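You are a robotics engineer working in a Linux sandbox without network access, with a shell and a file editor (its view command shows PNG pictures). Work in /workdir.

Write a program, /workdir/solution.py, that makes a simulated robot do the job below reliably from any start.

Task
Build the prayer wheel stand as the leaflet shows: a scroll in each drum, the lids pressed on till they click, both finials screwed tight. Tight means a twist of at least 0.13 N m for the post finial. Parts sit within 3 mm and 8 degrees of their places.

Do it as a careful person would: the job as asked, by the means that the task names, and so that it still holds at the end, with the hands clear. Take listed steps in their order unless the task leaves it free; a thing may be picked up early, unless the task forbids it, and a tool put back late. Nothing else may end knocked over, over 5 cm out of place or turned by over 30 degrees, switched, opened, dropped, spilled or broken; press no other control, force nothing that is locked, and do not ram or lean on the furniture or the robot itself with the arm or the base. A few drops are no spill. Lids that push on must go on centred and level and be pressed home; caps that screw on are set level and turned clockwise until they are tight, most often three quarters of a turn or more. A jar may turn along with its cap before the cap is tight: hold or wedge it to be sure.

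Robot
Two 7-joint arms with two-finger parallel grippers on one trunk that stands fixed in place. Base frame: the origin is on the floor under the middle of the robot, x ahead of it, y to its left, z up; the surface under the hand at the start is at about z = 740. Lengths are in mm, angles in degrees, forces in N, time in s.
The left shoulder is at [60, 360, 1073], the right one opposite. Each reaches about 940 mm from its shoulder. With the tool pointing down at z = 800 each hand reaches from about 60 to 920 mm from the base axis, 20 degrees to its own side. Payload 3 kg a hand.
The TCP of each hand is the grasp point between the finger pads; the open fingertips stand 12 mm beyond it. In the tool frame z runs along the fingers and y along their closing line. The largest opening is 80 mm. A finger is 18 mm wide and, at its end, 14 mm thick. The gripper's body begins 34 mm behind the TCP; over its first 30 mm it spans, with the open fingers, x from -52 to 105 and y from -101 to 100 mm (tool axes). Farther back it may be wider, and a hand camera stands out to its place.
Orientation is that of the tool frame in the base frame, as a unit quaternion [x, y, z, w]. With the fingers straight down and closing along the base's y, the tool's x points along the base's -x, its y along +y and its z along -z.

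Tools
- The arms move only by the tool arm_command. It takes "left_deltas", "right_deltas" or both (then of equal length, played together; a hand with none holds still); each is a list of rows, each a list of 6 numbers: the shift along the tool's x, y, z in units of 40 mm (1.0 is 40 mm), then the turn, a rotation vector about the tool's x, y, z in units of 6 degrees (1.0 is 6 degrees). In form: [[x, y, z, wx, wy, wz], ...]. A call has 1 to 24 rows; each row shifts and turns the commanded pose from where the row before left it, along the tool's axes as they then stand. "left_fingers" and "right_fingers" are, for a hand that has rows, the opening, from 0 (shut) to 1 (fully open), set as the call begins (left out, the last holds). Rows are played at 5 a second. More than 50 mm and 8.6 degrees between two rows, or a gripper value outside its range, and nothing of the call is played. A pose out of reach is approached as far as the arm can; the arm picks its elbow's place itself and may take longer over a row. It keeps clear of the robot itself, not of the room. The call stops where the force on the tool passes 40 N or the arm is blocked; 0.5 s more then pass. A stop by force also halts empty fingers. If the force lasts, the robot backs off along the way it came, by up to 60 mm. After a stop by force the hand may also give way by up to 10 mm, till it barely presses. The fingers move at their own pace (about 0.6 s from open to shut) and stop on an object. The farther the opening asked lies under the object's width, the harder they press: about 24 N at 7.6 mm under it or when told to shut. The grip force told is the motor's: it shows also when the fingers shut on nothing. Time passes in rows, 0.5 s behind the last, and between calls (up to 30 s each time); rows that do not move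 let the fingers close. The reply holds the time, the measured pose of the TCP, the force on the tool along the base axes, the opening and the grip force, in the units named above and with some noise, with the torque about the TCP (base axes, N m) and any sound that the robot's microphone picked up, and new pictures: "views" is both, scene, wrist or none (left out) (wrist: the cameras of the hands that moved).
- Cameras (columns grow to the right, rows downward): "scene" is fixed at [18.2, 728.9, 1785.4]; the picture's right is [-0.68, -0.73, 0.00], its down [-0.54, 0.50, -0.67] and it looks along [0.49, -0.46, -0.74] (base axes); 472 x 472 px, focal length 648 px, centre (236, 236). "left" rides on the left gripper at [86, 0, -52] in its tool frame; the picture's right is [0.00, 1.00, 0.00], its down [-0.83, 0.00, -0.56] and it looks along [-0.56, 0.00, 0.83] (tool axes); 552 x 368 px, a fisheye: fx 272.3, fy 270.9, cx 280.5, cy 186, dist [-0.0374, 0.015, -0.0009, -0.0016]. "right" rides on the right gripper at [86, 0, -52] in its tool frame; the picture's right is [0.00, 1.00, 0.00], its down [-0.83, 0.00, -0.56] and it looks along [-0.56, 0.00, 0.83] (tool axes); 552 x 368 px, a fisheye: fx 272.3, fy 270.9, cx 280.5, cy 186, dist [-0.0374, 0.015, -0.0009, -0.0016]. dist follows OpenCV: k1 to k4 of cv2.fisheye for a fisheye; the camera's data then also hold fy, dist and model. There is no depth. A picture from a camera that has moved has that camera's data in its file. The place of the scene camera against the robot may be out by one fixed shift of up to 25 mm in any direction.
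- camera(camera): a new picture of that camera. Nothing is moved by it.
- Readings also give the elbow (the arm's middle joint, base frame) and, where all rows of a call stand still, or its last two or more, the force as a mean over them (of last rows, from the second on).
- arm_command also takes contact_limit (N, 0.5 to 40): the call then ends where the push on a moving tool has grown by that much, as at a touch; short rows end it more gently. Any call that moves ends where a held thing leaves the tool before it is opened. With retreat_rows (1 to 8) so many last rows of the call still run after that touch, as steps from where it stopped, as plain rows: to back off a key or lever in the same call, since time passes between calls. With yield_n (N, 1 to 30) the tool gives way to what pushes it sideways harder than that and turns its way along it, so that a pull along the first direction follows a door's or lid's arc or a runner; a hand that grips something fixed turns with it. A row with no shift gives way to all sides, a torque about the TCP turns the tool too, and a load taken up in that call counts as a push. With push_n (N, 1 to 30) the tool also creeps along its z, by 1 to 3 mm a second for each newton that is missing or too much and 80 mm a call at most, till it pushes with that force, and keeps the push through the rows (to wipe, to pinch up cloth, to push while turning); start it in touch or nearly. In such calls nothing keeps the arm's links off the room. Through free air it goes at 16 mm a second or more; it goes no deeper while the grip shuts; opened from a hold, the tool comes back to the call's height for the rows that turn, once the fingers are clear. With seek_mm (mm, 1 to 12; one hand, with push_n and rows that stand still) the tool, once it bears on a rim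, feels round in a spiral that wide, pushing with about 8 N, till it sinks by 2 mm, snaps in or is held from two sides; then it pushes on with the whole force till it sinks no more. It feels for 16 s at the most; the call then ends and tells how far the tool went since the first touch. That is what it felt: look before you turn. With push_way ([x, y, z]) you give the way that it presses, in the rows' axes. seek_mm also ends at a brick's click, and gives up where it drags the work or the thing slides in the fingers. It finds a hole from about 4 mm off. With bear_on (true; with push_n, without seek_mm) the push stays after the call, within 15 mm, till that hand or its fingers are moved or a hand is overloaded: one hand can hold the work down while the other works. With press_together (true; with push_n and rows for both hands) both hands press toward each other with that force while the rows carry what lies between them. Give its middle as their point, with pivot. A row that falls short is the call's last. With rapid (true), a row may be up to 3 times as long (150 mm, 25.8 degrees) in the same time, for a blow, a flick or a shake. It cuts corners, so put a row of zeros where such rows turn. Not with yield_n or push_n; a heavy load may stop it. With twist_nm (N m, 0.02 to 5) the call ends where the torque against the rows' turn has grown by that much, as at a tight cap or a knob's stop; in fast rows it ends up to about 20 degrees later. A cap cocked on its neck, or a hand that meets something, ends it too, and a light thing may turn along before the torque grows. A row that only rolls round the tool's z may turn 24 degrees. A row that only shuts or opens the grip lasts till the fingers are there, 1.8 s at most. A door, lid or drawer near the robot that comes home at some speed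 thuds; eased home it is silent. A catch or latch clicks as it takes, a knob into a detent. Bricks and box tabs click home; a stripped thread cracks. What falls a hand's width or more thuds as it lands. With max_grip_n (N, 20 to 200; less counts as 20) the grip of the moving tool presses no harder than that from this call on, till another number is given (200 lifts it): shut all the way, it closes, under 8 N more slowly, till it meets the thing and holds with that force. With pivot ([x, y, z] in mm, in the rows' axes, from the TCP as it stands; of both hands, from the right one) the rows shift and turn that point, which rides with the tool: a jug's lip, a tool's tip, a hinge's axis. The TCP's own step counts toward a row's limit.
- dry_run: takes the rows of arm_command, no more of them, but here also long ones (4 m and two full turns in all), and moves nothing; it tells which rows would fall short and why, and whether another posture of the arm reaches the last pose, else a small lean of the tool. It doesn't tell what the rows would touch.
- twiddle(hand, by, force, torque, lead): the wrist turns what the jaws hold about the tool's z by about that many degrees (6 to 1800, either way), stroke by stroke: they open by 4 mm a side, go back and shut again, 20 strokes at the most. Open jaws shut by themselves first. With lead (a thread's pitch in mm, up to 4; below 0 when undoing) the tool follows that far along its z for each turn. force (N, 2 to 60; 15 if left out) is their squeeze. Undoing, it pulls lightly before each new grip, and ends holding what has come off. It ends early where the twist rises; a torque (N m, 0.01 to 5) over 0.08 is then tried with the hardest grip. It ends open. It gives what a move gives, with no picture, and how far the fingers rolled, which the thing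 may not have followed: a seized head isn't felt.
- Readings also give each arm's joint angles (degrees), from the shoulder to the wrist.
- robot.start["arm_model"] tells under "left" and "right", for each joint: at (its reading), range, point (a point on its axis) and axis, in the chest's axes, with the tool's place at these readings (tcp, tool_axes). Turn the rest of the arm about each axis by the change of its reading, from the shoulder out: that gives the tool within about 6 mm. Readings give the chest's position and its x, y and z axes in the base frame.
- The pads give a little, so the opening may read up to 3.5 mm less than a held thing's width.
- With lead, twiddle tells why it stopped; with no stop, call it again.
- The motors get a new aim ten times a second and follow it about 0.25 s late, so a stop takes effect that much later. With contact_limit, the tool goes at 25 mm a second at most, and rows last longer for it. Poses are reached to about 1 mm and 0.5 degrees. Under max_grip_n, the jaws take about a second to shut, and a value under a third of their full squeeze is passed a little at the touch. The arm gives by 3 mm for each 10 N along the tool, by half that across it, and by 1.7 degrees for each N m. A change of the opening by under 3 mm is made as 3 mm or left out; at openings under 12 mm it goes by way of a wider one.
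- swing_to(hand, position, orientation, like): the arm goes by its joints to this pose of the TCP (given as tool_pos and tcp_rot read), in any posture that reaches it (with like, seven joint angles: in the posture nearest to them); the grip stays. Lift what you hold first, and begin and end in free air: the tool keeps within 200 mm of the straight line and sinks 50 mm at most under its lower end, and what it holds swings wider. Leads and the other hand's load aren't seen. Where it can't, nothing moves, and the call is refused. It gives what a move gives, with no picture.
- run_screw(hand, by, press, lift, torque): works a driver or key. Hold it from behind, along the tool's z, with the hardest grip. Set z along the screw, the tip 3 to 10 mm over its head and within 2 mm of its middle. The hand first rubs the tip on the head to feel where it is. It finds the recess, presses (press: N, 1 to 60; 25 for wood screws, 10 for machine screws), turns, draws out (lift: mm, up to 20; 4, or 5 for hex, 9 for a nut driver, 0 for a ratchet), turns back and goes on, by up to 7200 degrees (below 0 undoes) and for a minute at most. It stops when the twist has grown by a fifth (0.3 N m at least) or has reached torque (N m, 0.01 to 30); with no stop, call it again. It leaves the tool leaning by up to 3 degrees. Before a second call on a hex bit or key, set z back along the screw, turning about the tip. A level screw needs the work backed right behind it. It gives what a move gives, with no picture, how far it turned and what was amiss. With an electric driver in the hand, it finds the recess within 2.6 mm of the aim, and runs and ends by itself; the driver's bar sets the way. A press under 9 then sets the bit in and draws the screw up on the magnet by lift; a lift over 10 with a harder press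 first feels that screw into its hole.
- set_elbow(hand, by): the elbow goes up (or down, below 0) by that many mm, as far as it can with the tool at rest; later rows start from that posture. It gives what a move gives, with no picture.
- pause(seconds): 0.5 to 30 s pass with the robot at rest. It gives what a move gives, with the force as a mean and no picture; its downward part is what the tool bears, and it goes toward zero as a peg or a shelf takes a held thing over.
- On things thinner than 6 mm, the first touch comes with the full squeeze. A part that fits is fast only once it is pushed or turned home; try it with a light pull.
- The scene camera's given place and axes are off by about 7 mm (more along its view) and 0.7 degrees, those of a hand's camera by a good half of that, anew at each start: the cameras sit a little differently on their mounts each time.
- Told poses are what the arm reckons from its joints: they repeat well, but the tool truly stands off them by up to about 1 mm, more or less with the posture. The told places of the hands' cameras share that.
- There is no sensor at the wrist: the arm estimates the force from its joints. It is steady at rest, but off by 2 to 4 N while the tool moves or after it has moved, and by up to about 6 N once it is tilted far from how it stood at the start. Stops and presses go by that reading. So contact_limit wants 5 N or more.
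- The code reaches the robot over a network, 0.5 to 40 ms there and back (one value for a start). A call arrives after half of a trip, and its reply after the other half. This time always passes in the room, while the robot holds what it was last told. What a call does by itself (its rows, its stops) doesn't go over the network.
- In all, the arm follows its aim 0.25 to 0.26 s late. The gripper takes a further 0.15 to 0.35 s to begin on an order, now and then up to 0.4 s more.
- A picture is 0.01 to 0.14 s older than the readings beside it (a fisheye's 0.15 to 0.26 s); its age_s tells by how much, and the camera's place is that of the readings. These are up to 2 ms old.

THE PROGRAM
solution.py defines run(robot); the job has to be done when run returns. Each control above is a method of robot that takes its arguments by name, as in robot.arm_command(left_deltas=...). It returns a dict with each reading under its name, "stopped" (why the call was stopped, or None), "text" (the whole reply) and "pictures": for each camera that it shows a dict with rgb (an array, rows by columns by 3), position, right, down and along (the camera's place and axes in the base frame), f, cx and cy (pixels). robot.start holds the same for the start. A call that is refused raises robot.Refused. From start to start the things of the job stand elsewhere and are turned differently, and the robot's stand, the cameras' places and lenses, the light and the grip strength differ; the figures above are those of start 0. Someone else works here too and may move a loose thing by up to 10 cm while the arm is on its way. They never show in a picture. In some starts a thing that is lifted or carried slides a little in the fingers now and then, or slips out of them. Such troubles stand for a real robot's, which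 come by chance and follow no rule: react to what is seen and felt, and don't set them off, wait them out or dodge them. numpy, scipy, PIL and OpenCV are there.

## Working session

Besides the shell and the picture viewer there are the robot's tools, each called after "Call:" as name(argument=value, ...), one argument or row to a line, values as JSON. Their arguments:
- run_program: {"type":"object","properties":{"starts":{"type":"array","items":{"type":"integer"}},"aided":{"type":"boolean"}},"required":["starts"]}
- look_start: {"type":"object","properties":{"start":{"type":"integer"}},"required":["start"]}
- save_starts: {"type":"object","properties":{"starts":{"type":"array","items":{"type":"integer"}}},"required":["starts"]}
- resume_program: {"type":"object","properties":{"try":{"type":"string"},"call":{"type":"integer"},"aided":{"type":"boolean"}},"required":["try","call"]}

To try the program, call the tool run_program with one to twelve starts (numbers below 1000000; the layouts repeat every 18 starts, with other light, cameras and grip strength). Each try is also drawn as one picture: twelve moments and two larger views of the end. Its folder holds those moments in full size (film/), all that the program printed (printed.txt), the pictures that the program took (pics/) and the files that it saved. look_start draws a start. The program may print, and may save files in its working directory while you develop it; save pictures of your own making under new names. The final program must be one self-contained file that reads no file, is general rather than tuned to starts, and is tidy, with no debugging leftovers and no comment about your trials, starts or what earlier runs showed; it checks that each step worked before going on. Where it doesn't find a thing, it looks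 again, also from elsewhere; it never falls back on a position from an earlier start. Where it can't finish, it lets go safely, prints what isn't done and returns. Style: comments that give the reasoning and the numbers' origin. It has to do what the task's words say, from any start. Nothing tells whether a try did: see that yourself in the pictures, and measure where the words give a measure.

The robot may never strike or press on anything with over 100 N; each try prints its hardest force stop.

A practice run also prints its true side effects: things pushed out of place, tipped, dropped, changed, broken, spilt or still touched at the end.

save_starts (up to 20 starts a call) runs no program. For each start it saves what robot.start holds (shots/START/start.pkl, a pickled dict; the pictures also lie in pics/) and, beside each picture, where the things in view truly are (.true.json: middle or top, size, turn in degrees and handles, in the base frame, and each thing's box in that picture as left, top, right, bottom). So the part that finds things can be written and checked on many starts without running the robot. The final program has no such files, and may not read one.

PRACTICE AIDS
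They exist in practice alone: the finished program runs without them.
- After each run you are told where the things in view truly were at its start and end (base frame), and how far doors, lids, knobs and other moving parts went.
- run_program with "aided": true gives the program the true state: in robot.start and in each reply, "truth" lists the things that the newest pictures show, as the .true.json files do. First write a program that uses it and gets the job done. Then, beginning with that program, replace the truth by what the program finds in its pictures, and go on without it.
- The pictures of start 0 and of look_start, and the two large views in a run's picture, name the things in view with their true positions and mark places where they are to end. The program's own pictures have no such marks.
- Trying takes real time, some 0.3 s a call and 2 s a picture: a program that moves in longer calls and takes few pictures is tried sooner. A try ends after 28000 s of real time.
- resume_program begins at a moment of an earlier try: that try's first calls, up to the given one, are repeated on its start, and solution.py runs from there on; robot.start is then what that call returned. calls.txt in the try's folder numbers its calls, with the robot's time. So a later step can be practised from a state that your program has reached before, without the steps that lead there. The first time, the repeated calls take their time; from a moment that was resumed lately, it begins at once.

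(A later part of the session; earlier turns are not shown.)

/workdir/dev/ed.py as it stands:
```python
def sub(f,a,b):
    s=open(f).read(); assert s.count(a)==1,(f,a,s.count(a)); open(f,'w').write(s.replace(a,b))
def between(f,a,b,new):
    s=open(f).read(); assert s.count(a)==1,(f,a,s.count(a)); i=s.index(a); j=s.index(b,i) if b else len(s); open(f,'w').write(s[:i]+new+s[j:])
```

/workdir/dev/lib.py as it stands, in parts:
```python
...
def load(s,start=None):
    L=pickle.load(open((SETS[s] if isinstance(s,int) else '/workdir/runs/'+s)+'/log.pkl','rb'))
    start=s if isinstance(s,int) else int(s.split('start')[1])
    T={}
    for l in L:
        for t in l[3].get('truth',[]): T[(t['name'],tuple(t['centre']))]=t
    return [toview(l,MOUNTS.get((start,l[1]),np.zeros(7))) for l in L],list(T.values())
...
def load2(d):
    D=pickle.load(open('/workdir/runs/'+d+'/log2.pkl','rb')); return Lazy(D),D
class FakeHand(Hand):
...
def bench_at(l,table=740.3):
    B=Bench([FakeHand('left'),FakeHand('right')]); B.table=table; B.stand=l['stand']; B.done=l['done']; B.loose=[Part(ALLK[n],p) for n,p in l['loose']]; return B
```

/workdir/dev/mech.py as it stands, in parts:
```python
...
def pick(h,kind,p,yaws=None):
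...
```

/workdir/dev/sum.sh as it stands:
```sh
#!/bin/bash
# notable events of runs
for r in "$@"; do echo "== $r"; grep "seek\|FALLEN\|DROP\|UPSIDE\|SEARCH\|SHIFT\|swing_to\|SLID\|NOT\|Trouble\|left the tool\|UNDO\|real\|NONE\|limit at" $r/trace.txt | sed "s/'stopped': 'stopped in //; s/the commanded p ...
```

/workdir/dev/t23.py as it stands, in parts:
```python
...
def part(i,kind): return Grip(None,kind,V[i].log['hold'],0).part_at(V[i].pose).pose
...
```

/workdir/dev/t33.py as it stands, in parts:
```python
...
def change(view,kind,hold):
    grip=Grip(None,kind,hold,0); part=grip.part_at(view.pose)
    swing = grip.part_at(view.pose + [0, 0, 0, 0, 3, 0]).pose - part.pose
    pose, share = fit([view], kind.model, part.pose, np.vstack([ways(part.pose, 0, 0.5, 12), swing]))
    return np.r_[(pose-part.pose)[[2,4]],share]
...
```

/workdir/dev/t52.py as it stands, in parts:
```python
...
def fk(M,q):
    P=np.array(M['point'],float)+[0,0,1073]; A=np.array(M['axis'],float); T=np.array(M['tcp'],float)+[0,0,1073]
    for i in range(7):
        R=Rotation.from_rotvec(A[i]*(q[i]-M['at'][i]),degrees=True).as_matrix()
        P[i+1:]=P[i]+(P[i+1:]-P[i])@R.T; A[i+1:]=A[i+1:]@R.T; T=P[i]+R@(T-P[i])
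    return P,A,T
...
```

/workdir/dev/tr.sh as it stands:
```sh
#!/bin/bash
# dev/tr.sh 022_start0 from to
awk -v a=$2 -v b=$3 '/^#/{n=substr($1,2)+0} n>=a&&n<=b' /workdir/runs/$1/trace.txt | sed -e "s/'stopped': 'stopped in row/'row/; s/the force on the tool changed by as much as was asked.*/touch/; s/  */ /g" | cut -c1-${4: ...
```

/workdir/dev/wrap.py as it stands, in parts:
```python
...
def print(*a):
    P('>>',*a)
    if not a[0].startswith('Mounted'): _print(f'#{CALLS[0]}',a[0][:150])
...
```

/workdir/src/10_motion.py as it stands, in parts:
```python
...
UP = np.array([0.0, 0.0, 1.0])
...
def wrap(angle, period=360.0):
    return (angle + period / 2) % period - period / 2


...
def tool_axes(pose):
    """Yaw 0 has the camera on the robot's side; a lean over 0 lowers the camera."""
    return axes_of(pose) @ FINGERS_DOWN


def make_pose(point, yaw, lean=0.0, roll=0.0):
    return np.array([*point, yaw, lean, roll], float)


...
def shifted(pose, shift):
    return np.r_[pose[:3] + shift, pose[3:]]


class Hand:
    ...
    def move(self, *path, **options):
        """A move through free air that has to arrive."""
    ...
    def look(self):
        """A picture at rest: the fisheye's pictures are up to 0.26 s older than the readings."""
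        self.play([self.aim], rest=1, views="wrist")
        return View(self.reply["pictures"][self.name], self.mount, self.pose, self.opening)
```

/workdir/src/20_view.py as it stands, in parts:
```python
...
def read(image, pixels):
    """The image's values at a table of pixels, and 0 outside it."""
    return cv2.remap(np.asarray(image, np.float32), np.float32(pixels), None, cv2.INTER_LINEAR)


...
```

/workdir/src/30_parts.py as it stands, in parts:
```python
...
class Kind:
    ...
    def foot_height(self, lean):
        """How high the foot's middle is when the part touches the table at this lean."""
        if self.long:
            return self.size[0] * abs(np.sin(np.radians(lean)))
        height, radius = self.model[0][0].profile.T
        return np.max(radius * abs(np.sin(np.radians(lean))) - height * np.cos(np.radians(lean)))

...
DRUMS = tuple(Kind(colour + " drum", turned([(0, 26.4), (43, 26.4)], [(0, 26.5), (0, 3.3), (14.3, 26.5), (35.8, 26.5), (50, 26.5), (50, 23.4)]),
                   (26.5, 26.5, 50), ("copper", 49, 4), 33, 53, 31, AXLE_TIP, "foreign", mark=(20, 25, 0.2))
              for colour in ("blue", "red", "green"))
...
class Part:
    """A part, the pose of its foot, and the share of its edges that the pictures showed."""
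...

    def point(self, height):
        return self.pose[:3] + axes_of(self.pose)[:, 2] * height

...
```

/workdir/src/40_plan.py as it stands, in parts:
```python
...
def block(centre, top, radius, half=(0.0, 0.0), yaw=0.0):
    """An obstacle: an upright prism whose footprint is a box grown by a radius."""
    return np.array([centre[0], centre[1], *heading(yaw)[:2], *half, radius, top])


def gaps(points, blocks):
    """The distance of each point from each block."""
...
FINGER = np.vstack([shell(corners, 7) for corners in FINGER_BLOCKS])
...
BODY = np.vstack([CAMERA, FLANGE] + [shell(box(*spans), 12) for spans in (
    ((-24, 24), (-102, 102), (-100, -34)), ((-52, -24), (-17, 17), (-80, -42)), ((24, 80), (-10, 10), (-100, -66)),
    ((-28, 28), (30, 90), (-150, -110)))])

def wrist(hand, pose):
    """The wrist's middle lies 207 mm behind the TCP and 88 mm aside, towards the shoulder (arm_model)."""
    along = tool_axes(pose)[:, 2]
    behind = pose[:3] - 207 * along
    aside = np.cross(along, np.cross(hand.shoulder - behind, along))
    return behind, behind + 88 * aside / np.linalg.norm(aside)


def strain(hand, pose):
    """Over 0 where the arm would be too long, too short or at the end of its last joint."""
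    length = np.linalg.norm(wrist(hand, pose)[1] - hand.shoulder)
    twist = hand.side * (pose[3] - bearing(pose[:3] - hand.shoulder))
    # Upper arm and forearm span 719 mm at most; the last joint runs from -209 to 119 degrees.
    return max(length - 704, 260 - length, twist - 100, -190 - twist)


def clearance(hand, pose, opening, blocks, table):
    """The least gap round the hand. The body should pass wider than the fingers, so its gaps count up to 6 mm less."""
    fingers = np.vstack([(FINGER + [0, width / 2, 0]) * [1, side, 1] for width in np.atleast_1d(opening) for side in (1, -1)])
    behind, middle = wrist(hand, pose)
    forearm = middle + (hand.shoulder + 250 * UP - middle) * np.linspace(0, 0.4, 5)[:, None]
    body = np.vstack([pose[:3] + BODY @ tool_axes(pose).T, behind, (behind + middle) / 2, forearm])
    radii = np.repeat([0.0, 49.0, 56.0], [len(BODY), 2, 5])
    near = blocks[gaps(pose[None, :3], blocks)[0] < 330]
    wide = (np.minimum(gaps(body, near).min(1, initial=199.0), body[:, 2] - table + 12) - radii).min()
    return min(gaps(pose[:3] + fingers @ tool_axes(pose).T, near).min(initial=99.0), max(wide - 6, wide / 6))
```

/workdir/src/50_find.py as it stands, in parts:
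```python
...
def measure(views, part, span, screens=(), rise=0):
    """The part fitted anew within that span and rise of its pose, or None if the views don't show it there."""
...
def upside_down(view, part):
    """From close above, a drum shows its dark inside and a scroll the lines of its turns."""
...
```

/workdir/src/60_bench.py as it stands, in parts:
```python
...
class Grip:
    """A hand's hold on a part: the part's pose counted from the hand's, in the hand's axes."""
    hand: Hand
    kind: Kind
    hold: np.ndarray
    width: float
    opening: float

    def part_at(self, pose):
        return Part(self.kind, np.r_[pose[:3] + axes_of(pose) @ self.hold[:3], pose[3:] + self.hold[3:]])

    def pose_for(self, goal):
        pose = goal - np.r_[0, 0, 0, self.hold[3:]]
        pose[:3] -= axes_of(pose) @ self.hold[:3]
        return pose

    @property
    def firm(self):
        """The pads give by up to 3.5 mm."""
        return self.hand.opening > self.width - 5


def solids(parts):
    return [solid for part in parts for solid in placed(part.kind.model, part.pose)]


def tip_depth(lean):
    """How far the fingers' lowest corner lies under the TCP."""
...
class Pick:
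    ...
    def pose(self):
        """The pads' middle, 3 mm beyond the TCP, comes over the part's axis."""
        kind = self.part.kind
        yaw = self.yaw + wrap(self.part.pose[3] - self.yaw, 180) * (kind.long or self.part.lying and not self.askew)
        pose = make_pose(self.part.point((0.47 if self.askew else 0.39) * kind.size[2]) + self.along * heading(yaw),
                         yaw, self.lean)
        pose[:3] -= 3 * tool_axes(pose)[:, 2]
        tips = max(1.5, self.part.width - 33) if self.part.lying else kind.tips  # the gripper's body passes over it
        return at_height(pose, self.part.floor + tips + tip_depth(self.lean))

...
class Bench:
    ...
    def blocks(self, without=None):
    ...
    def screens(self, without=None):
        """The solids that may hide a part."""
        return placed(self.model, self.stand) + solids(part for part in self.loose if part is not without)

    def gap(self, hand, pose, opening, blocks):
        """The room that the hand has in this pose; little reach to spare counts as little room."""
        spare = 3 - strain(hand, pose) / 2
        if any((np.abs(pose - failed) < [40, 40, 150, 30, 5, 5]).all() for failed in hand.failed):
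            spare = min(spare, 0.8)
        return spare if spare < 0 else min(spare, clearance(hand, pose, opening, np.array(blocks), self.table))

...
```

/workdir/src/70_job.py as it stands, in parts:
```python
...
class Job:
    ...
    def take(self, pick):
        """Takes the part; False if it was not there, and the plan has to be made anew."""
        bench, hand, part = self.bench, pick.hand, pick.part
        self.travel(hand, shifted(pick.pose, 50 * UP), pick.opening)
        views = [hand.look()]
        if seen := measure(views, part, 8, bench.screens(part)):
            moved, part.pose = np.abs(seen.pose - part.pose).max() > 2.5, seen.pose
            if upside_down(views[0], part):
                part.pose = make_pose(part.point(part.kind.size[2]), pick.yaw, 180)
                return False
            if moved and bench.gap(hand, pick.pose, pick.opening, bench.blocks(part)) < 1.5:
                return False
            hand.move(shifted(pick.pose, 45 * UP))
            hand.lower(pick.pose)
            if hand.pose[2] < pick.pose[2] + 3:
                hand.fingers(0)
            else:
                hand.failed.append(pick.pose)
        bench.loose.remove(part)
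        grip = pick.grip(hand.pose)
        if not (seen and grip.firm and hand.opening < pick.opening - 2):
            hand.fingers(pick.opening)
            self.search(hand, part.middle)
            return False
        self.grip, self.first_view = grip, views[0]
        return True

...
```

View /workdir/dev/m.png

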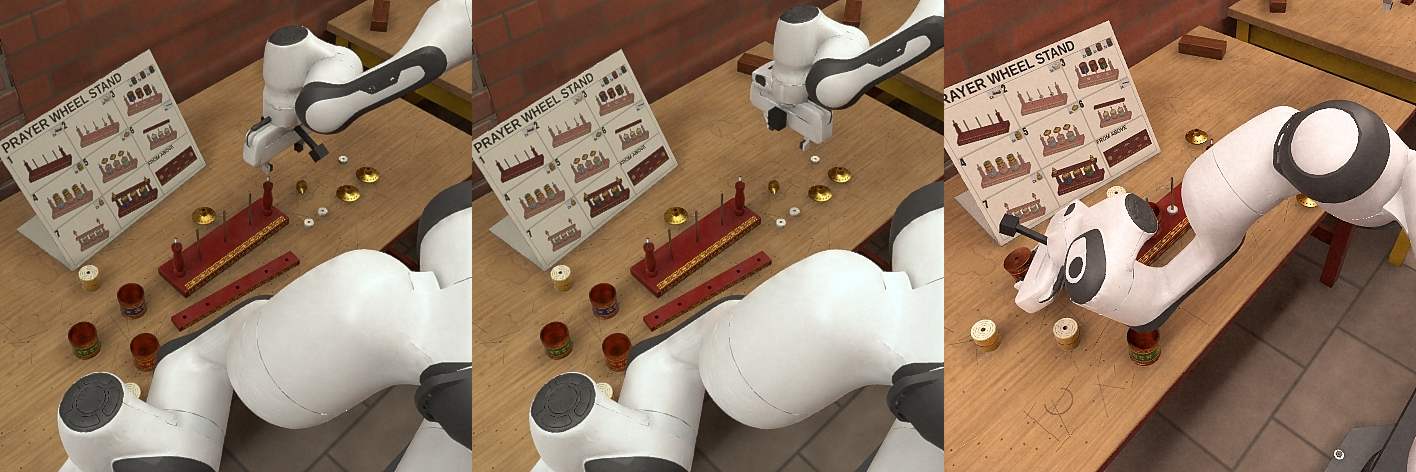

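```bash
cd /workdir; cat > dev/t53.py <<'E'
exec(open('/workdir/dev/t52.py').read().split("if __name__")[0])
M,_=pickle.load(open('runs/030_start0/arm.pkl','rb'))
P,A,T=fk(M['left'],[40.4, 69.1, -50.0, 102.5, -14.7, -14.4, -103.9]); print(T,P[5],A[5],A[4])
for o in (60,70,80,90): print(o,[round(gaps((P[5]-o*A[5]+k*A[4])[None],block((542,365),790,26.5)[None])[0,0]) for k in (0,20,40,60,100)])
E
python3 dev/t53.py; cat dev/ed.py; cat dev/t18.py; (time python3 dev/t18.py "range(18)" 90) 2>&1 | cut -c1-220 > /tmp/t18_before.txt; cat /tmp/t18_before.txt
```

```text
[795.29 387.2  785.05] [601.92 376.91 899.55] [0.41 0.52 0.75] [-0.5  -0.56  0.66]
60 [66, 79, 93, 108, 140]
70 [59, 72, 86, 102, 136]
80 [52, 65, 80, 97, 132]
90 [45, 59, 75, 92, 128]
def sub(f,a,b):
    s=open(f).read(); assert s.count(a)==1,(f,a,s.count(a)); open(f,'w').write(s.replace(a,b))
def between(f,a,b,new):
    s=open(f).read(); assert s.count(a)==1,(f,a,s.count(a)); i=s.index(a); j=s.index(b,i) if b else len(s); open(f,'w').write(s[:i]+new+s[j:])
exec(open('/workdir/dev/lib.py').read())
BN=pickle.load(open('/workdir/dev/benches.pkl','rb'))
def bench_of(s,tilt=90):
    st,lf,loose,room=BN[s]; B=Bench([FakeHand('left'),FakeHand('right')]); B.table=740.3; B.stand,B.leaflet,B.room=st,lf,room
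    B.loose=[Part(ALLK[n],p.copy()) for n,p in loose]
    for p in B.loose:
        if p.kind is FINIAL: p.pose[4]=tilt; p.pose[2]=740.3+FINIAL.foot_height(tilt)
    B.grid=level_grid(*WORKSPACE,2.,740.3)
    return B
def draw(B,pose=None,op=40):
    im=np.uint8(np.clip(B.room*1.0,0,120))[...,None].repeat(3,2).copy(); g=B.grid.reshape(-1,3)*[1,1,0]
    for b in B.blocks(): im[(gaps(g,b[None])[:,0]==0).reshape(im.shape[:2])]=(255,min(255,int(b[7]-740)*2),0)
    for p in B.loose:
        if p.lying: q=(p.point(36)[:2]-WORKSPACE[0])/2; cv2.circle(im,(int(q[1]),int(q[0])),2,(0,255,255),-1)
    return im[::-1,::-1]
def simulate(B):
    out=[];tmax=0;t0=time.time()
    for i,(kind,at) in enumerate(STEPS):
        B.done=i; txt=kind.name[:3]+':'
        for n in range(9):
            t=time.time()
            try: pick,pose=B.next_move()
            except Trouble: txt+='FAIL'+str([p.pose[:2].round() for p in B.loose if p.kind is kind]); B.loose.remove([p for p in B.loose if p.kind is kind][0]); break
            tmax=max(tmax,time.time()-t)
            h=pick.hand; g=B.gap(h,pick.pose,pick.opening,B.blocks(pick.part)); k=pick.part.kind; grip=pick.grip(pick.pose)
            txt+=('' if k is kind else '{'+k.name[:3]+'}')+h.name[0].upper()+(f'{pick.lean:+.0f}' if pick.lean else '')+(f'~{abs(wrap(pick.yaw-pick.part.pose[3],180)):.0f}' if pick.askew else '')+(f'[{g:.0f}]' if g<6 else '')
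            B.route(h,at_height(pick.pose,pick.pose[2]+50),pick.opening,None); h.aim=pick.pose
            B.loose.remove(pick.part)
            if pose is None:
                seat=B.seat(kind,at); goal=grip.pose_for(make_pose(at_height(seat.pose,740+kind.pin+26)[:3],B.mounting_yaw(h,seat))); B.route(h,goal,kind.width,grip); h.aim=goal
                break
            B.route(h,at_height(pose,pose[2]+25),k.width,grip); h.aim=pose
            p=grip.part_at(pose); txt+=f'>({p.pose[0]:.0f},{p.pose[1]:.0f})'
            B.loose.append(k.settled(p.pose,740.3))
        else: txt+='LOOP'; B.loose.remove([p for p in B.loose if p.kind is kind][0])
        out.append(txt)
    return out,tmax,time.time()-t0
if __name__=='__main__':
    for s in eval(sys.argv[1]):
        B=bench_of(s,int(sys.argv[2]))
        o,t,tt=simulate(B); print(s,f'{t:.1f}s/{tt:.0f}s',' '.join(x for x in o if x[4:] not in('L','R')))
0 2.0s/16s bea:L-10>(600,380)L fin:L+30[4]>(570,220)L fin:R>(700,-100)R+30>(710,-100)R
1 1.2s/14s rin:L[6] rin:R>(630,-70)L scr:L-10>(810,480)L scr:L-30>(800,490)L lid:L[3] lid:L-10[5]>(730,-10)L bea:L-20>(600,480)L fin:R+30>(710,-30)L fin:L+30>(600,20)L
2 0.4s/8s rin:R>(660,-90)L lid:R[3]>(670,-90)L bea:L-10>(550,480)L fin:L+20>(720,10)L fin:L+30>(580,10)L
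3 2.2s/12s rin:{fin}L~40[4]>(560,-130){bea}L>(490,30)R rin:L[5] rin:R+10>(780,-210)R fin:L+30>(550,-130)L fin:L~65[5]>(590,-190)R+30>(590,-200)L
4 0.8s/15s rin:R-10>(650,20)L rin:R-30>(650,20)L rin:L-10>(650,420)L lid:L[4] bea:L-30>(650,430)L fin:R+30>(650,-30)L fin:R>(780,-90)R+20>(690,-50)L
5 1.3s/21s rin:R-10>(590,0)L lid:R>(580,-30)L fin:L+30>(610,-50)L fin:L~65[4]>(670,0)R+30[6]>(680,0)L
6 0.9s/16s lid:R+10>(690,-110)R bea:L-10>(550,380)L fin:R-50>(620,-100)L fin:R+30>(550,-80)L
7 1.9s/25s rin:R>(690,-80)L rin:R-20>(650,-90)L blu:L-10>(790,380)L scr:L-10>(770,350)L lid:R>(640,-130)L bea:L+10[3]>(650,-130)L fin:R+30>(640,-120)L fin:FAIL[array([850.,  21.])]
8 0.6s/7s rin:{scr}L-40[4]>(760,640)L rin:R>(650,-20)L lid:R>(600,-30)L fin:R+30>(650,-70)L fin:R+30>(690,-50)L
9 2.3s/14s rin:R+20>(680,-90)L rin:R>(650,-90)L rin:{gre}L>(770,470)L[6] bea:L+10>(550,480)L fin:L+30>(550,-70)L fin:L~60>(640,0)L+30>(630,0)L
10 0.3s/8s lid:L[5] bea:L-10>(550,280)L fin:R+30>(550,-180)L fin:R+30>(570,-190)L
11 1.4s/18s bea:L-10[3]>(730,440)L fin:L+30>(600,-50)L fin:L+20~70>(550,180)L+30>(550,180)L
12 0.5s/8s rin:R>(640,30)L bea:L-10>(550,480)L fin:L+20>(640,0)L fin:R+30>(600,0)L
13 7.8s/21s rin:{fin}L[3]>(650,330)L rin:R-10>(670,-80)L rin:R>(800,-160)R>(670,-80)L blu:L-10>(700,490)L scr:L-10>(800,500)L lid:R-30[3]>(630,-130)L bea:L-10>(640,70)L fin:L+20>(710,0)L fin:L+30>(640,310)L
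14 0.4s/7s rin:R>(640,-90)L bea:L-10>(590,-140)L fin:R+30>(590,-150)L fin:L+30>(550,-130)L
15 0.6s/8s rin:R>(690,40)L lid:R>(630,-150)L bea:L-10>(550,480)L fin:R+30>(620,-140)L fin:L+30>(600,0)L
16 2.2s/18s bea:L-10[6]>(550,330)L fin:R~70>(690,-150)R+30[6]>(610,-150)L fin:L~50[4]>(750,330)L+20>(720,340)L
17 0.6s/9s rin:R>(600,130)L rin:R>(650,-90)L scr:L-10>(760,350)L lid:R-10>(800,-160)R fin:L+30>(630,-140)L fin:R+30>(650,-150)L[5]

real	4m5.526s
user	4m4.984s
sys	0m0.696s
```

```bash
cd /workdir; cat > /tmp/e.py <<'E'
exec(open('/workdir/dev/ed.py').read())
f='src/40_plan.py'
between(f,'def wrist(hand, pose):','def strain(','''def wrist(pose, towards):
    """The wrist's middle lies 207 mm behind the TCP and 88 mm aside, towards where the arm comes from (arm_model)."""
    along = tool_axes(pose)[:, 2]
    behind = pose[:3] - 207 * along
    aside = towards - behind - along * (along @ (towards - behind))
    return behind, behind + 88 * aside / np.linalg.norm(aside)


def forearm(hand, pose):
    """Balls of 53 mm radius that fill the wrist, the forearm and the bulge 80 mm to its inner side.

    The arm picks its elbow's place itself, so they are given for a low and for a high elbow."""
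    for rise in (0, 700):
        behind, middle = wrist(pose, hand.shoulder + rise * UP)
        line = middle + (hand.shoulder + 250 * UP - middle) * np.linspace(0, 0.4, 5)[:, None]
        bulge = hand.side * np.cross(middle - behind, tool_axes(pose)[:, 2]) * 80 / 88
        yield from (behind, (behind + middle) / 2, middle + bulge / 2, *line, *(line + bulge)[:4])


''')
sub(f,'wrist(hand, pose)[1] - hand.shoulder','wrist(pose, hand.shoulder)[1] - hand.shoulder')
between(f,'    fingers = np.vstack([(FINGER','    near = blocks','''    fingers = np.vstack([(FINGER + [0, width / 2, 0]) * [1, side, 1]
                         for width in np.atleast_1d(opening) for side in (1, -1)])
    body = np.vstack([pose[:3] + BODY @ tool_axes(pose).T, *forearm(hand, pose)])
    radii = 53 * (np.arange(len(body)) >= len(BODY))
''')
E
python3 /tmp/e.py; cat > dev/t54.py <<'E'
exec(open('/workdir/dev/t52.py').read().split("if __name__")[0])
w=[]
for d in sorted(glob.glob('runs/030*')):
    M,out=pickle.load(open(d+'/arm.pkl','rb'))
    for n,p,q,e in out:
        h=FakeHand(n); P,A,T=fk(M[n],q); B=np.array(list(forearm(h,p))); lobe=P[5]-80*A[5]*h.side
        # how far the true bulge sticks out of the model, seen from below
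        w.append((round(np.min(np.hypot(np.linalg.norm((B-lobe)[:,:2],axis=1),np.maximum(B[:,2]-lobe[2],0)))),round(lobe[2]-p[2]),n,round(p[4])))
print(sorted(w)[-25:])
h=FakeHand('left')
print(clearance(h,make_pose((795.1,387.1,785.6),-150,-50),60,block((542,365),790,26.5)[None],740.3),clearance(h,make_pose((684.9,541.2,783.7),-60,-50),60,block((651,326),870,2.7)[None],740.3))
E
python3 dev/t54.py;  (python3 dev/t18.py "range(18)" 112 > /tmp/t18_112.txt 2>&1 &) ; python3 dev/t18.py "range(18)" 90 2>&1 | cut -c1-220; sleep 20; grep -E "FAIL|LOOP|Error|Trouble" /tmp/t18_112.txt; wc -l /tmp/t18_112.txt
```

```text
[(24, 121, 'right', 30), (24, 128, 'right', 30), (24, 152, 'right', 30), (24, 155, 'right', 30), (24, 206, 'left', 0), (24, 207, 'left', 0), (24, 207, 'left', 0), (24, 207, 'left', 0), (24, 208, 'right', 0), (24, 208, 'right', 0), (24, 218, 'left', 30), (25, 206, 'left', 0), (25, 207, 'right', 0), (25, 217, 'right', 30), (28, 88, 'right', -50), (30, 47, 'left', -50), (30, 116, 'left', -50), (31, 79, 'left', -50), (32, 194, 'left', -50), (33, 120, 'right', 30), (53, 155, 'left', 30), (55, 85, 'left', -50), (56, 156, 'right', -50), (70, 159, 'left', -50), (71, 126, 'right', -50)]
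2.1346445185568896 -3.6292500986906444
0 1.1s/9s bea:L-10>(600,380)L fin:L+30[4]>(570,220)L fin:R>(700,-100)R+30>(710,-100)R
1 0.6s/11s rin:L[6] rin:R>(630,-70)L scr:L-10>(810,480)L scr:L-30>(800,490)L lid:L[3] lid:L-10[5]>(730,-10)L bea:L-20>(600,480)L fin:R+30>(710,-30)L fin:L+30>(600,20)L
2 0.4s/9s rin:R>(660,-90)L lid:R[3]>(670,-90)L bea:L-10>(550,480)L fin:L+20>(720,10)L fin:L+30>(580,10)L
3 2.2s/13s rin:{fin}L~40[4]>(560,-130){bea}L>(490,30)R rin:L[5] rin:R+10>(780,-210)R fin:L+30>(550,-130)L fin:L~65[5]>(590,-190)R+30>(590,-200)L
4 0.7s/12s rin:R-10>(650,20)L rin:R-30>(650,20)L rin:L-10>(650,420)L lid:L[4] bea:L-30>(650,430)L fin:R+30>(650,-30)L fin:R>(780,-90)R+20>(690,-50)L
5 0.9s/14s rin:R-10>(590,0)L lid:R>(580,-30)L fin:L+30>(610,-50)L fin:L~65[4]>(670,0)R+30[6]>(680,0)L
6 0.4s/9s lid:R+10>(690,-110)R bea:L-10>(550,380)L fin:R-50>(620,-100)L fin:R+30>(550,-80)L
7 1.5s/20s rin:R>(690,-80)L rin:R-20>(650,-90)L blu:L-10>(790,380)L scr:L-10>(770,350)L lid:R>(640,-130)L bea:L+10[3]>(650,-130)L fin:R+30>(640,-120)L fin:FAIL[array([850.,  21.])]
8 0.5s/7s rin:{scr}L-40[4]>(760,640)L rin:R>(650,-20)L lid:R>(600,-30)L fin:R+30>(650,-70)L fin:R+30>(690,-50)L
9 2.1s/13s rin:R+20>(680,-90)L rin:R>(650,-90)L rin:{gre}L>(770,470)L[6] bea:L+10>(550,480)L fin:L+30>(550,-70)L fin:L~60>(640,0)L+30>(630,0)L
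10 0.2s/7s lid:L[5] bea:L-10>(550,280)L fin:R+30>(550,-180)L fin:R+30>(570,-190)L
11 1.4s/18s bea:L-10[3]>(730,440)L fin:L+30>(600,-50)L fin:L+20~70>(550,180)L+30>(550,180)L
12 0.6s/8s rin:R>(640,30)L bea:L-10>(550,480)L fin:L+20>(640,0)L fin:R+30>(600,0)L
13 5.9s/18s rin:{fin}L[3]>(650,330)L rin:R-10>(670,-80)L rin:R>(800,-160)R>(670,-80)L blu:L-10>(700,490)L scr:L-10>(800,500)L lid:R-30[3]>(630,-130)L bea:L-10>(640,70)L fin:L+20>(710,0)L fin:L+30>(640,310)L
14 0.3s/7s rin:R>(640,-90)L bea:L-10>(590,-140)L fin:R+30>(590,-150)L fin:L+30>(550,-130)L
15 0.4s/7s rin:R>(690,40)L lid:R>(630,-150)L bea:L-10>(550,480)L fin:R+30>(620,-140)L fin:L+30>(600,0)L
16 1.5s/10s rin:{fin}L~60>(580,370)L bea:L-10[6]>(590,-150)L fin:L+30>(600,350)L fin:R~70>(690,-150)R+30[6]>(690,-150)R
17 0.5s/8s rin:R>(600,130)L rin:R>(650,-90)L scr:L-10>(760,350)L lid:R-10>(800,-160)R fin:L+30>(630,-140)L fin:R+30>(650,-150)L[5]
7 4.6s/25s rin:R>(690,-80)L rin:R-20>(860,-160)R-20>(650,-90)L blu:L-10>(790,380)L scr:L-10>(770,350)L lid:R>(640,-130)L bea:L+10[3]>(650,-130)L fin:R+30>(640,-120)L fin:FAIL[array([850.,  21.])]
18 /tmp/t18_112.txt
```

```bash
cd /workdir; for r in "0, 250, 800" "0, 200, 400, 900" "0, 150, 300, 450, 900"; do sed -i "s/for rise in (.*):/for rise in ($r):/" src/40_plan.py; echo $r; python3 dev/t54.py | sed 's/.*\(.\{260\}\)$/\1/'; done
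```

```text
0, 250, 800
5, 207, 'right', 0), (26, 105, 'left', -50), (29, 114, 'left', -50), (30, 194, 'left', -50), (31, 85, 'left', -50), (33, 120, 'right', 30), (35, 116, 'left', -50), (53, 155, 'left', 30), (58, 156, 'right', -50), (69, 159, 'left', -50), (80, 126, 'right', -50)]
2.1346445185568896 -3.6292500986906444
0, 200, 400, 900
 (25, 206, 'left', 0), (25, 207, 'right', 0), (26, 116, 'left', -50), (26, 147, 'left', -50), (27, 200, 'left', 30), (29, 194, 'left', -50), (32, 227, 'right', 30), (33, 120, 'right', 30), (34, 126, 'right', -50), (53, 155, 'left', 30), (68, 159, 'left', -50)]
1.1011721354414767 -3.6292500986906444
0, 150, 300, 450, 900
), (24, 208, 'right', 0), (24, 208, 'right', 0), (25, 206, 'left', 0), (25, 207, 'right', 0), (27, 200, 'left', 30), (29, 194, 'left', -50), (30, 156, 'right', -50), (32, 227, 'right', 30), (33, 120, 'right', 30), (53, 155, 'left', 30), (68, 159, 'left', -50)]
0.39213378453463105 -3.6292500986906444
```

```bash
cd /workdir; dev/sum.sh runs/028_start10 | grep -v swing_to | awk '{n=substr($1,2)+0; if(n>=440 && n<=1350) print}' | cut -c1-190 | head -70
```

```text
#452 DROP lid -80 20 None
#452 >> Trouble with the lid: dropped on purpose.
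#494 measure pic 170 NONE share 0.60 cov 0.01 d [1.3 0.8 -4.9 0.0] true-est [-79.2 21.3 -71.3]
#496 measure pic 171 NONE share 0.65 cov 0.07 d [0.2 -1.4 -4.5 0.0] true-est [-78.3 22.2 -71.8]
#496 NOT SEATED
#496 FALLEN lid ('[571 142 753]', '[2 176]', np.float64(0.88), -1) truth {((572.0, 143.0, 753.0), 178)} pics 152
#552 SEARCH [570.8 142.8 753.2]
#605 NOT TAKEN op 80.0 miss [19.8 380.0 115.0 6.1] j [2 32 -20 100 2 78 -18]
#605 FALLEN lid ('[572 142 753]', '[21 177]', np.float64(0.85), -1) truth {((572.0, 143.0, 753.0), 178)} pics 186
#612 SEARCH [570.4 141.9 753.4]
#659 NOT TAKEN op 80.0 miss [10.6 297.8 114.5 -8.6] j [10 28 -20 106 5 76 -12]
#659 FALLEN lid ('[588 121 755]', '[-133 135]', np.float64(0.79), -1) truth {((588.0, 121.0, 756.0), 135)} pics 208
#665 SEARCH [587.5 121.2 755.2]
#715 NOT TAKEN op 79.9 miss [56.7 375.3 115.8 -2.2] j [-1 40 -13 86 2 84 -14]
#715 FALLEN lid ('[572 131 755]', '[-76 134]', np.float64(0.8), -1) truth {((572.0, 132.0, 755.0), 133)} pics 230
#721 SEARCH [572.1 131.6 755.3]
#768 NOT TAKEN op 80.0 miss [-13.2 365.9 118.0 6.5] j [15 29 -31 109 7 75 -20]
#768 FALLEN lid ('[581 137 756]', '[-92 135]', np.float64(0.76), -1) truth {((581.0, 138.0, 756.0), 134)} pics 252
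#774 SEARCH [580.4 137.7 755.6]
#824 NOT TAKEN op 80.0 miss [40.4 301.5 115.4 11.8] j [6 34 -15 96 4 81 -10]
#824 FALLEN lid ('[584 145 755]', '[-132 137]', np.float64(0.8), -1) truth {((584.0, 145.0, 755.0), 136)} pics 274
#830 SEARCH [583.1 145.4 754.8]
#876 NOT TAKEN op 79.9 miss [31.9 377.6 115.6 12.1] j [15 41 -36 93 13 82 -25]
#876 FALLEN lid ('[582 151 755]', '[-126 136]', np.float64(0.8), -2) truth {((582.0, 151.0, 755.0), 136)} pics 296
#882 SEARCH [582.7 151.4 754.6]
#930 NOT TAKEN op 80.0 miss [-20.6 306.2 116.0 5.9] j [14 27 -26 110 6 75 -15]
#930 FALLEN lid ('[581 155 755]', '[-92 134]', np.float64(0.74), -2) truth {((581.0, 156.0, 755.0), 133)} pics 318
#936 SEARCH [580.3 155.6 755.0]
#985 NOT TAKEN op 79.8 miss [64.5 315.4 117.3 6.4] j [1 39 -12 88 2 84 -12]
#985 FALLEN lid ('[583 162 754]', '[-126 136]', np.float64(0.74), -2) truth {((583.0, 163.0, 755.0), 136)} pics 340
#992 SEARCH [583.0 162.8 754.4]
#1037 NOT TAKEN op 80.0 miss [-7.6 355.0 117.9 -8.3] j [13 32 -31 104 7 77 -21]
#1037 FALLEN lid ('[581 169 755]', '[-81 133]', np.float64(0.72), -2) truth {((582.0, 169.0, 755.0), 133)} pics 362
#1043 SEARCH [582.4 169.5 754.8]
#1089 NOT TAKEN op 80.0 miss [12.4 266.1 119.9 -4.2] j [11 31 -20 103 6 78 -12]
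#1089 FALLEN lid ('[583 176 755]', '[-86 134]', np.float64(0.66), -2) truth {((584.0, 176.0, 755.0), 133)} pics 384
#1095 SEARCH [583.9 175.9 754.6]
#1140 NOT TAKEN op 80.0 miss [50.8 333.4 119.7 1.7] j [11 42 -30 88 11 84 -21]
#1140 FALLEN lid ('[585 182 755]', '[-89 135]', np.float64(0.75), -1) truth {((586.0, 183.0, 755.0), 133)} pics 406
#1147 SEARCH [585.8 182.3 755.2]
#1196 NOT TAKEN op 80.0 miss [-30.2 300.0 118.8 33.9] j [11 26 -24 111 4 74 -16]
#1196 FALLEN lid ('[591 191 754]', '[-126 134]', np.float64(0.78), -2) truth {((591.0, 191.0, 755.0), 134)} pics 428
#1202 SEARCH [591.7 190.1 754.3]
#1250 NOT TAKEN op 79.6 miss [40.6 258.6 119.8 50.8] j [16 39 -29 92 12 83 -17]
#1250 FALLEN lid ('[595 199 754]', '[-173 136]', np.float64(0.75), -2) truth {((596.0, 199.0, 755.0), 136)} pics 450
#1309 held true-est [0.1 -0.6 -0.4] SLID [-0.0 0.3 -2.1 0.0 -0.2 0.0]
#1343 DROP finial -95 45 None
#1343 >> Trouble with the finial: dropped on purpose.
```

```bash
cd /workdir; dev/tr.sh 028_start10 496 1300 | grep -E "take|measure|set down|arm_command|Trouble" | cut -c1-170 | head -64
```

```text
#496 measure pic 171 NONE share 0.65 cov 0.07 d [0.2 -1.4 -4.5 0.0] true-est [-78.3 22.2 -71.8]
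#496 take lid [556.8 -243.7 740.7 0.0 0.0] left [-235 0] t 994
#500 measure pic 172 ok share 0.86 cov 1.00 d [0.4 -0.6 0.0 0.0] true-est [-0.2 1.3 -0.2]
#503 taken op 17.1 miss [-0.7 0.3 -0.1 -0.3] j [34 74 32 52 -36 62 -173]
#512 arm_command {'contact_limit': 7} [649.7 121.8 844.6] F [1.4 1.2 -0.7] op 17.1 {'row 9 (left hand): touch
#513 arm_command {'push_n': 12} [650.8 121.2 844.3] F [-1.8 2.0 11.6] op 17.1 {}
#514 arm_command {'push_n': 18} [650.8 121.1 844.0] F [-2.0 2.8 17.1] op 17.1 {}
#515 arm_command {'push_n': 24} [651.1 121.0 842.2] F [-5.9 3.9 23.7] op 17.1 {'heard': 'snap'}
#520 measure pic 176 ok share 0.87 cov 0.83 d [0.5 -0.1 -0.9 0.0] true-est [0.3 -0.1 0.7]
#520 take lid [664.6 -452.6 740.7 0.0 0.0] right [30 0] t 926
#523 measure pic 177 ok share 0.89 cov 0.83 d [0.3 0.3 0.0 0.0] true-est [0.1 0.3 -0.2]
#526 taken op 17.1 miss [0.1 0.3 0.2 0.0] j [-16 39 8 112 -10 30 -32]
#535 arm_command {'contact_limit': 7} [651.4 49.8 845.0] F [2.0 1.7 -1.0] op 17.1 {'row 9 (right hand): touch
#536 arm_command {'push_n': 12} [651.4 49.9 844.6] F [-1.6 -0.1 11.3] op 17.1 {}
#537 arm_command {'push_n': 18} [651.5 50.1 844.7] F [-3.8 -1.8 16.2] op 17.1 {}
#538 arm_command {'push_n': 24} [651.5 50.3 843.5] F [-7.7 -4.2 23.0] op 17.1 {'heard': 'snap'}
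#543 measure pic 181 ok share 0.92 cov 0.85 d [0.8 0.3 0.5 0.0] true-est [0.3 0.6 -0.7]
#543 take lid [572.1 142.3 765.7 1.9 176.1] left [2 30] t 1069
#547 measure pic 182 ok share 0.68 cov 0.87 d [-0.4 0.5 0.0 -8.1] true-est [1.2 0.2 -0.2]
#605 take lid [572.3 142.1 765.9 21.1 177.0] left [21 30] t 1217
#607 measure pic 204 ok share 0.78 cov 0.88 d [-1.2 -0.1 0.0 -12.6] true-est [1.6 1.1 -0.4]
#659 take lid [581.7 114.2 764.1 -133.0 135.2] left [2 30] t 1348
#661 measure pic 226 ok share 0.73 cov 1.00 d [-0.2 0.5 0.0 0.9] true-est [0.5 -0.2 0.8]
#715 take lid [574.2 122.6 764.0 -76.5 134.2] left [-6 10] t 1477
#717 measure pic 248 ok share 0.69 cov 0.85 d [-0.2 0.2 0.0 -1.5] true-est [-0.1 0.4 -0.3]
#768 take lid [580.5 128.3 764.4 -91.6 134.8] left [-12 20] t 1604
#770 measure pic 270 ok share 0.79 cov 0.79 d [-0.6 0.5 0.0 -1.7] true-est [0.6 0.3 0.4]
#824 take lid [577.9 138.5 763.9 -132.4 136.5] left [-12 20] t 1732
#826 measure pic 292 ok share 0.76 cov 0.96 d [-0.3 0.3 0.0 1.9] true-est [0.9 -0.4 0.2]
#876 take lid [576.5 143.7 763.5 -126.0 135.6] left [-6 20] t 1859
#878 measure pic 314 ok share 0.75 cov 0.97 d [1.1 0.5 0.0 0.5] true-est [-0.7 -0.4 0.4]
#930 take lid [580.7 146.2 763.7 -91.5 133.7] left [-7 20] t 1988
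#932 measure pic 336 ok share 0.77 cov 0.77 d [-0.8 0.4 0.0 -1.2] true-est [0.7 0.4 -0.0]
#985 take lid [577.4 155.0 763.4 -126.5 135.9] left [9 10] t 2114
#988 measure pic 358 ok share 0.80 cov 1.00 d [0.5 0.7 0.0 0.9] true-est [-0.0 0.2 0.6]
#1037 take lid [582.5 159.6 763.4 -80.8 133.0] left [4 0] t 2240
#1039 measure pic 380 ok share 0.75 cov 0.67 d [1.1 0.9 0.0 -1.6] true-est [-0.4 -0.5 0.2]
#1089 take lid [584.1 166.5 763.2 -86.3 133.5] left [-1 0] t 2363
#1091 measure pic 402 ok share 0.83 cov 0.74 d [0.4 0.4 0.0 0.2] true-est [0.1 0.1 0.4]
#1140 take lid [585.6 172.7 764.1 -88.6 135.2] left [-34 0] t 2485
#1143 measure pic 424 ok share 0.74 cov 0.88 d [-0.1 0.8 0.0 -2.8] true-est [0.2 0.7 -0.2]
#1196 take lid [586.2 183.4 763.0 -125.8 134.2] left [-51 0] t 2615
#1198 measure pic 446 ok share 0.90 cov 0.96 d [0.0 -0.4 0.0 -1.6] true-est [-0.7 0.9 0.7]
#1250 take lid [586.6 197.7 763.4 -172.7 136.0] left [-173 -30] t 2739
#1253 measure pic 468 ok share 0.73 cov 0.79 d [0.2 -0.1 0.0 0.5] true-est [0.6 0.3 0.6]
#1256 taken op 51.1 miss [0.3 0.5 0.4 -0.1] j [32 35 -21 120 -112 1 -42]
#1261 set down [687.3 304.6 775.9 -59.8 -30.0 0.0] as [690.6 299.7 765.1 -59.8 136.0]
#1261 take lid [690.6 299.7 765.1 -59.8 136.0] left [-60 30] t 2792
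#1264 measure pic 469 ok share 0.53 cov 0.92 d [-1.4 1.0 0.0 -0.0] true-est [0.1 -1.1 -1.1]
#1267 taken op 51.1 miss [-0.3 0.5 -0.2 0.2] j [-14 40 19 114 50 19 -107]
#1273 set down [694.6 308.0 770.0 60.2 -50.0 0.0] as [690.5 300.5 740.7 60.2 0.0]
#1273 take lid [690.5 300.5 740.7 60.2 0.0] left [-45 0] t 2814
#1277 measure pic 470 ok share 0.89 cov 0.92 d [-2.9 -4.8 0.0 0.0] true-est [0.4 -0.7 -0.2]
#1280 taken op 18.0 miss [0.0 -0.3 -0.0 0.2] j [17 42 -12 107 15 33 -49]
#1290 arm_command {'push_n': 12} [653.2 -33.6 844.4] F [-0.3 1.8 10.9] op 18.0 {}
#1291 arm_command {'push_n': 18} [653.6 -33.8 843.2] F [-1.6 1.8 17.4] op 18.1 {'heard': 'snap'}
#1296 measure pic 474 ok share 0.87 cov 0.85 d [-0.0 0.1 -0.7 0.0] true-est [0.2 0.4 0.5]
#1296 take beam [543.0 225.7 740.7 -96.6 0.0] left [-97 0] t 2852
#1299 measure pic 475 ok share 0.99 cov 0.82 d [0.3 0.5 0.0 0.0] true-est [-0.2 -0.2 -0.7]
```

```bash
cd /workdir; cat > /tmp/e.py <<'E'
exec(open('/workdir/dev/ed.py').read())
sub('src/40_plan.py','so they are given for a low and for a high elbow.','so they are given for elbows from low to high.')
sub('src/30_parts.py','''    def point(self, height):
''','''    @property
    def height(self):
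        return self.kind.foot_height(self.pose[4]) + self.kind.foot_height(self.pose[4] + 180)

    def flipped(self, yaw):
        """The part with its ends swapped; one that stands looks the same at any yaw, so it gets this one."""
        return Part(self.kind, make_pose(self.point(self.kind.size[2]), self.pose[3] if self.lying else yaw,
                                         wrap(self.pose[4] + 180)))

    def point(self, height):
''')
sub('src/60_bench.py','max(1.5, self.part.width - 33)','max(1.5, self.part.height - 33)')
between('src/70_job.py','        views = [hand.look()]\n        if seen := measure','            hand.move(shifted(pick.pose, 45 * UP))','''        views, screens = [hand.look()], bench.screens(part)
        seen = measure(views, part, 8, screens) or part.kind.mark and measure(views, part.flipped(pick.yaw), 8, screens)
        if seen:
            pose = (seen.flipped(pick.yaw) if upside_down(views[0], seen) else seen).pose
            change, part.pose = np.abs(pose - part.pose), pose
            if change[4] > 90 or change.max() > 2.5 and bench.gap(hand, pick.pose, pick.opening, bench.blocks(part)) < 1.5:
                return False
''')
E
python3 /tmp/e.py; cat > dev/t55.py <<'E'
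exec(open('/workdir/dev/lib.py').read())
V,D=load2('028_start17')
for i in (85,86,90,94,132,162,254):
    v=V[i]; B=bench_at(v.log); p=[q for q in B.loose if q.kind is DRUMS[1]][0]
    a=measure([v],p,8,B.screens(p)); b=measure([v],p.flipped(-40),8,B.screens(p))
    print(i,a and (a.pose,a.share),b and (b.pose,b.share))
# false alarms: takes where the part had been moved away
for d in sorted(glob.glob('runs/02[3-8]*')):
    if not os.path.exists(d+'/log2.pkl') or d.endswith('028_start17'): continue
    tr=open(d+'/trace.txt').read().split('\n'); V=None
    for j,l in enumerate(tr):
        if 'NONE' in l and ' take ' in tr[j-1] and ('drum' in tr[j-1] or 'scroll' in tr[j-1]):
            if V is None: V,D=load2(d[5:])
            v=V[int(l.split()[3])]; B=bench_at(v.log); p=min(B.loose,key=lambda q:np.linalg.norm(q.middle[:2]-v.pose[:2]))
            b=measure([v],p.flipped(0),8,B.screens(p)); print(d,p.kind.name,p.pose[4],l[20:],b and b.share)
E
python3 dev/t55.py
```

```text
85 (array([ 513.75,  149.29,  766.03, -170.71,   89.15,    0.  ]), np.float64(0.5469387755102041)) (array([ 563.06,  157.36,  766.77, -170.63,  -90.85,    0.  ]), np.float64(0.6372093023255814))
86 None (array([ 791.  ,  384.27,  790.66,  -21.13, -180.  ,    0.  ]), np.float64(0.5879629629629629))
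90 None (array([ 790.95,  384.47,  790.66,  -22.39, -180.  ,    0.  ]), np.float64(0.5844748858447488))
94 None (array([ 790.8 ,  384.41,  790.66,  -20.06, -180.  ,    0.  ]), np.float64(0.589041095890411))
132 None (array([ 790.87,  384.52,  790.66,  -21.38, -180.  ,    0.  ]), np.float64(0.5909090909090909))
162 None (array([ 791.17,  384.38,  790.66,  -20.28, -180.  ,    0.  ]), np.float64(0.5409090909090909))
254 None (array([ 791.21,  384.52,  790.66,  -23.66, -180.  ,    0.  ]), np.float64(0.5662100456621004))
runs/025_start19 blue drum 0.0 34 NONE share 0.13 cov 0.16 d [-5.4 -6.0 0.0 0.0] true-est [85.0 -31.7 -0.5] None
runs/027_start11 blue drum 0.0 56 NONE share 0.22 cov 0.00 d [6.2 -0.6 0.0 0.0] true-est [4.5 51.8 -0.7] None
runs/027_start11 scroll -90.0 153 NONE share 0.31 cov 0.00 d [-0.4 7.4 0.0 -7.9] true-est [3.5 -4.2 51.7] None
runs/027_start12 scroll -90.0 170 NONE share 0.30 cov 0.79 d [-2.6 -2.9 0.0 8.4]  None
runs/027_start12 scroll 90.0 176 NONE share 0.38 cov 0.96 d [10.4 4.1 0.0 7.4]  None
runs/027_start12 scroll 92.71833869825377 199 NONE share 0.69 cov 0.21 d [-1.3 -1.4 0.0 -0.2]  0.743421052631579
runs/027_start12 scroll 92.21394768151433 222 NONE share 0.79 cov 0.14 d [-0.5 0.4 0.0 -0.2]  0.7388535031847133
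runs/027_start12 scroll 90.47467346300132 245 NONE share 0.86 cov 0.12 d [-0.7 -0.4 0.0 -0.1]  0.7579617834394905
runs/027_start12 scroll 93.21901191019465 268 NONE share 0.70 cov 0.17 d [-0.3 0.4 0.0 -2.4]  0.6381578947368421
runs/027_start12 scroll 91.65958791283975 291 NONE share 0.80 cov 0.17 d [-0.8 0.2 0.0 -0.3]  0.7770700636942676
runs/027_start12 scroll 91.34214232315469 334 NONE share 0.78 cov 0.14 d [-0.8 0.5 0.0 -0.5]  0.7961783439490446
runs/027_start12 scroll 90.97691199994912 357 NONE share 0.81 cov 0.13 d [-0.8 0.6 0.0 0.2]  0.7142857142857143
runs/027_start12 scroll 90.0 384 NONE share 0.79 cov 0.13 d [-0.5 1.7 0.0 -0.2] true-est [1.3 0.8 -1.1] 0.7515923566878981
runs/027_start12 scroll 91.7622282787285 407 NONE share 0.75 cov 0.13 d [-0.4 0.2 0.0 -0.1] true-est [0.6 -0.7 -0.2] 0.6751592356687898
runs/027_start12 scroll 90.0 464 NONE share 0.70 cov 0.17 d [1.9 3.6 0.0 -0.3] true-est [0.2 -0.6 -1.1] 0.7012987012987013
runs/027_start12 scroll 139.28914994794883 486 NONE share 0.08 cov 0.08 d [8.6 3.2 0.0 12.5] true-est [210.5 179.7 22.2] None
runs/028_start14 scroll 93.42332961281794 177 NONE share 0.47 cov 0.06 d [6.4 -2.9 0.0 -3.8] true-est [-6.8 1.7 0.8] None
```

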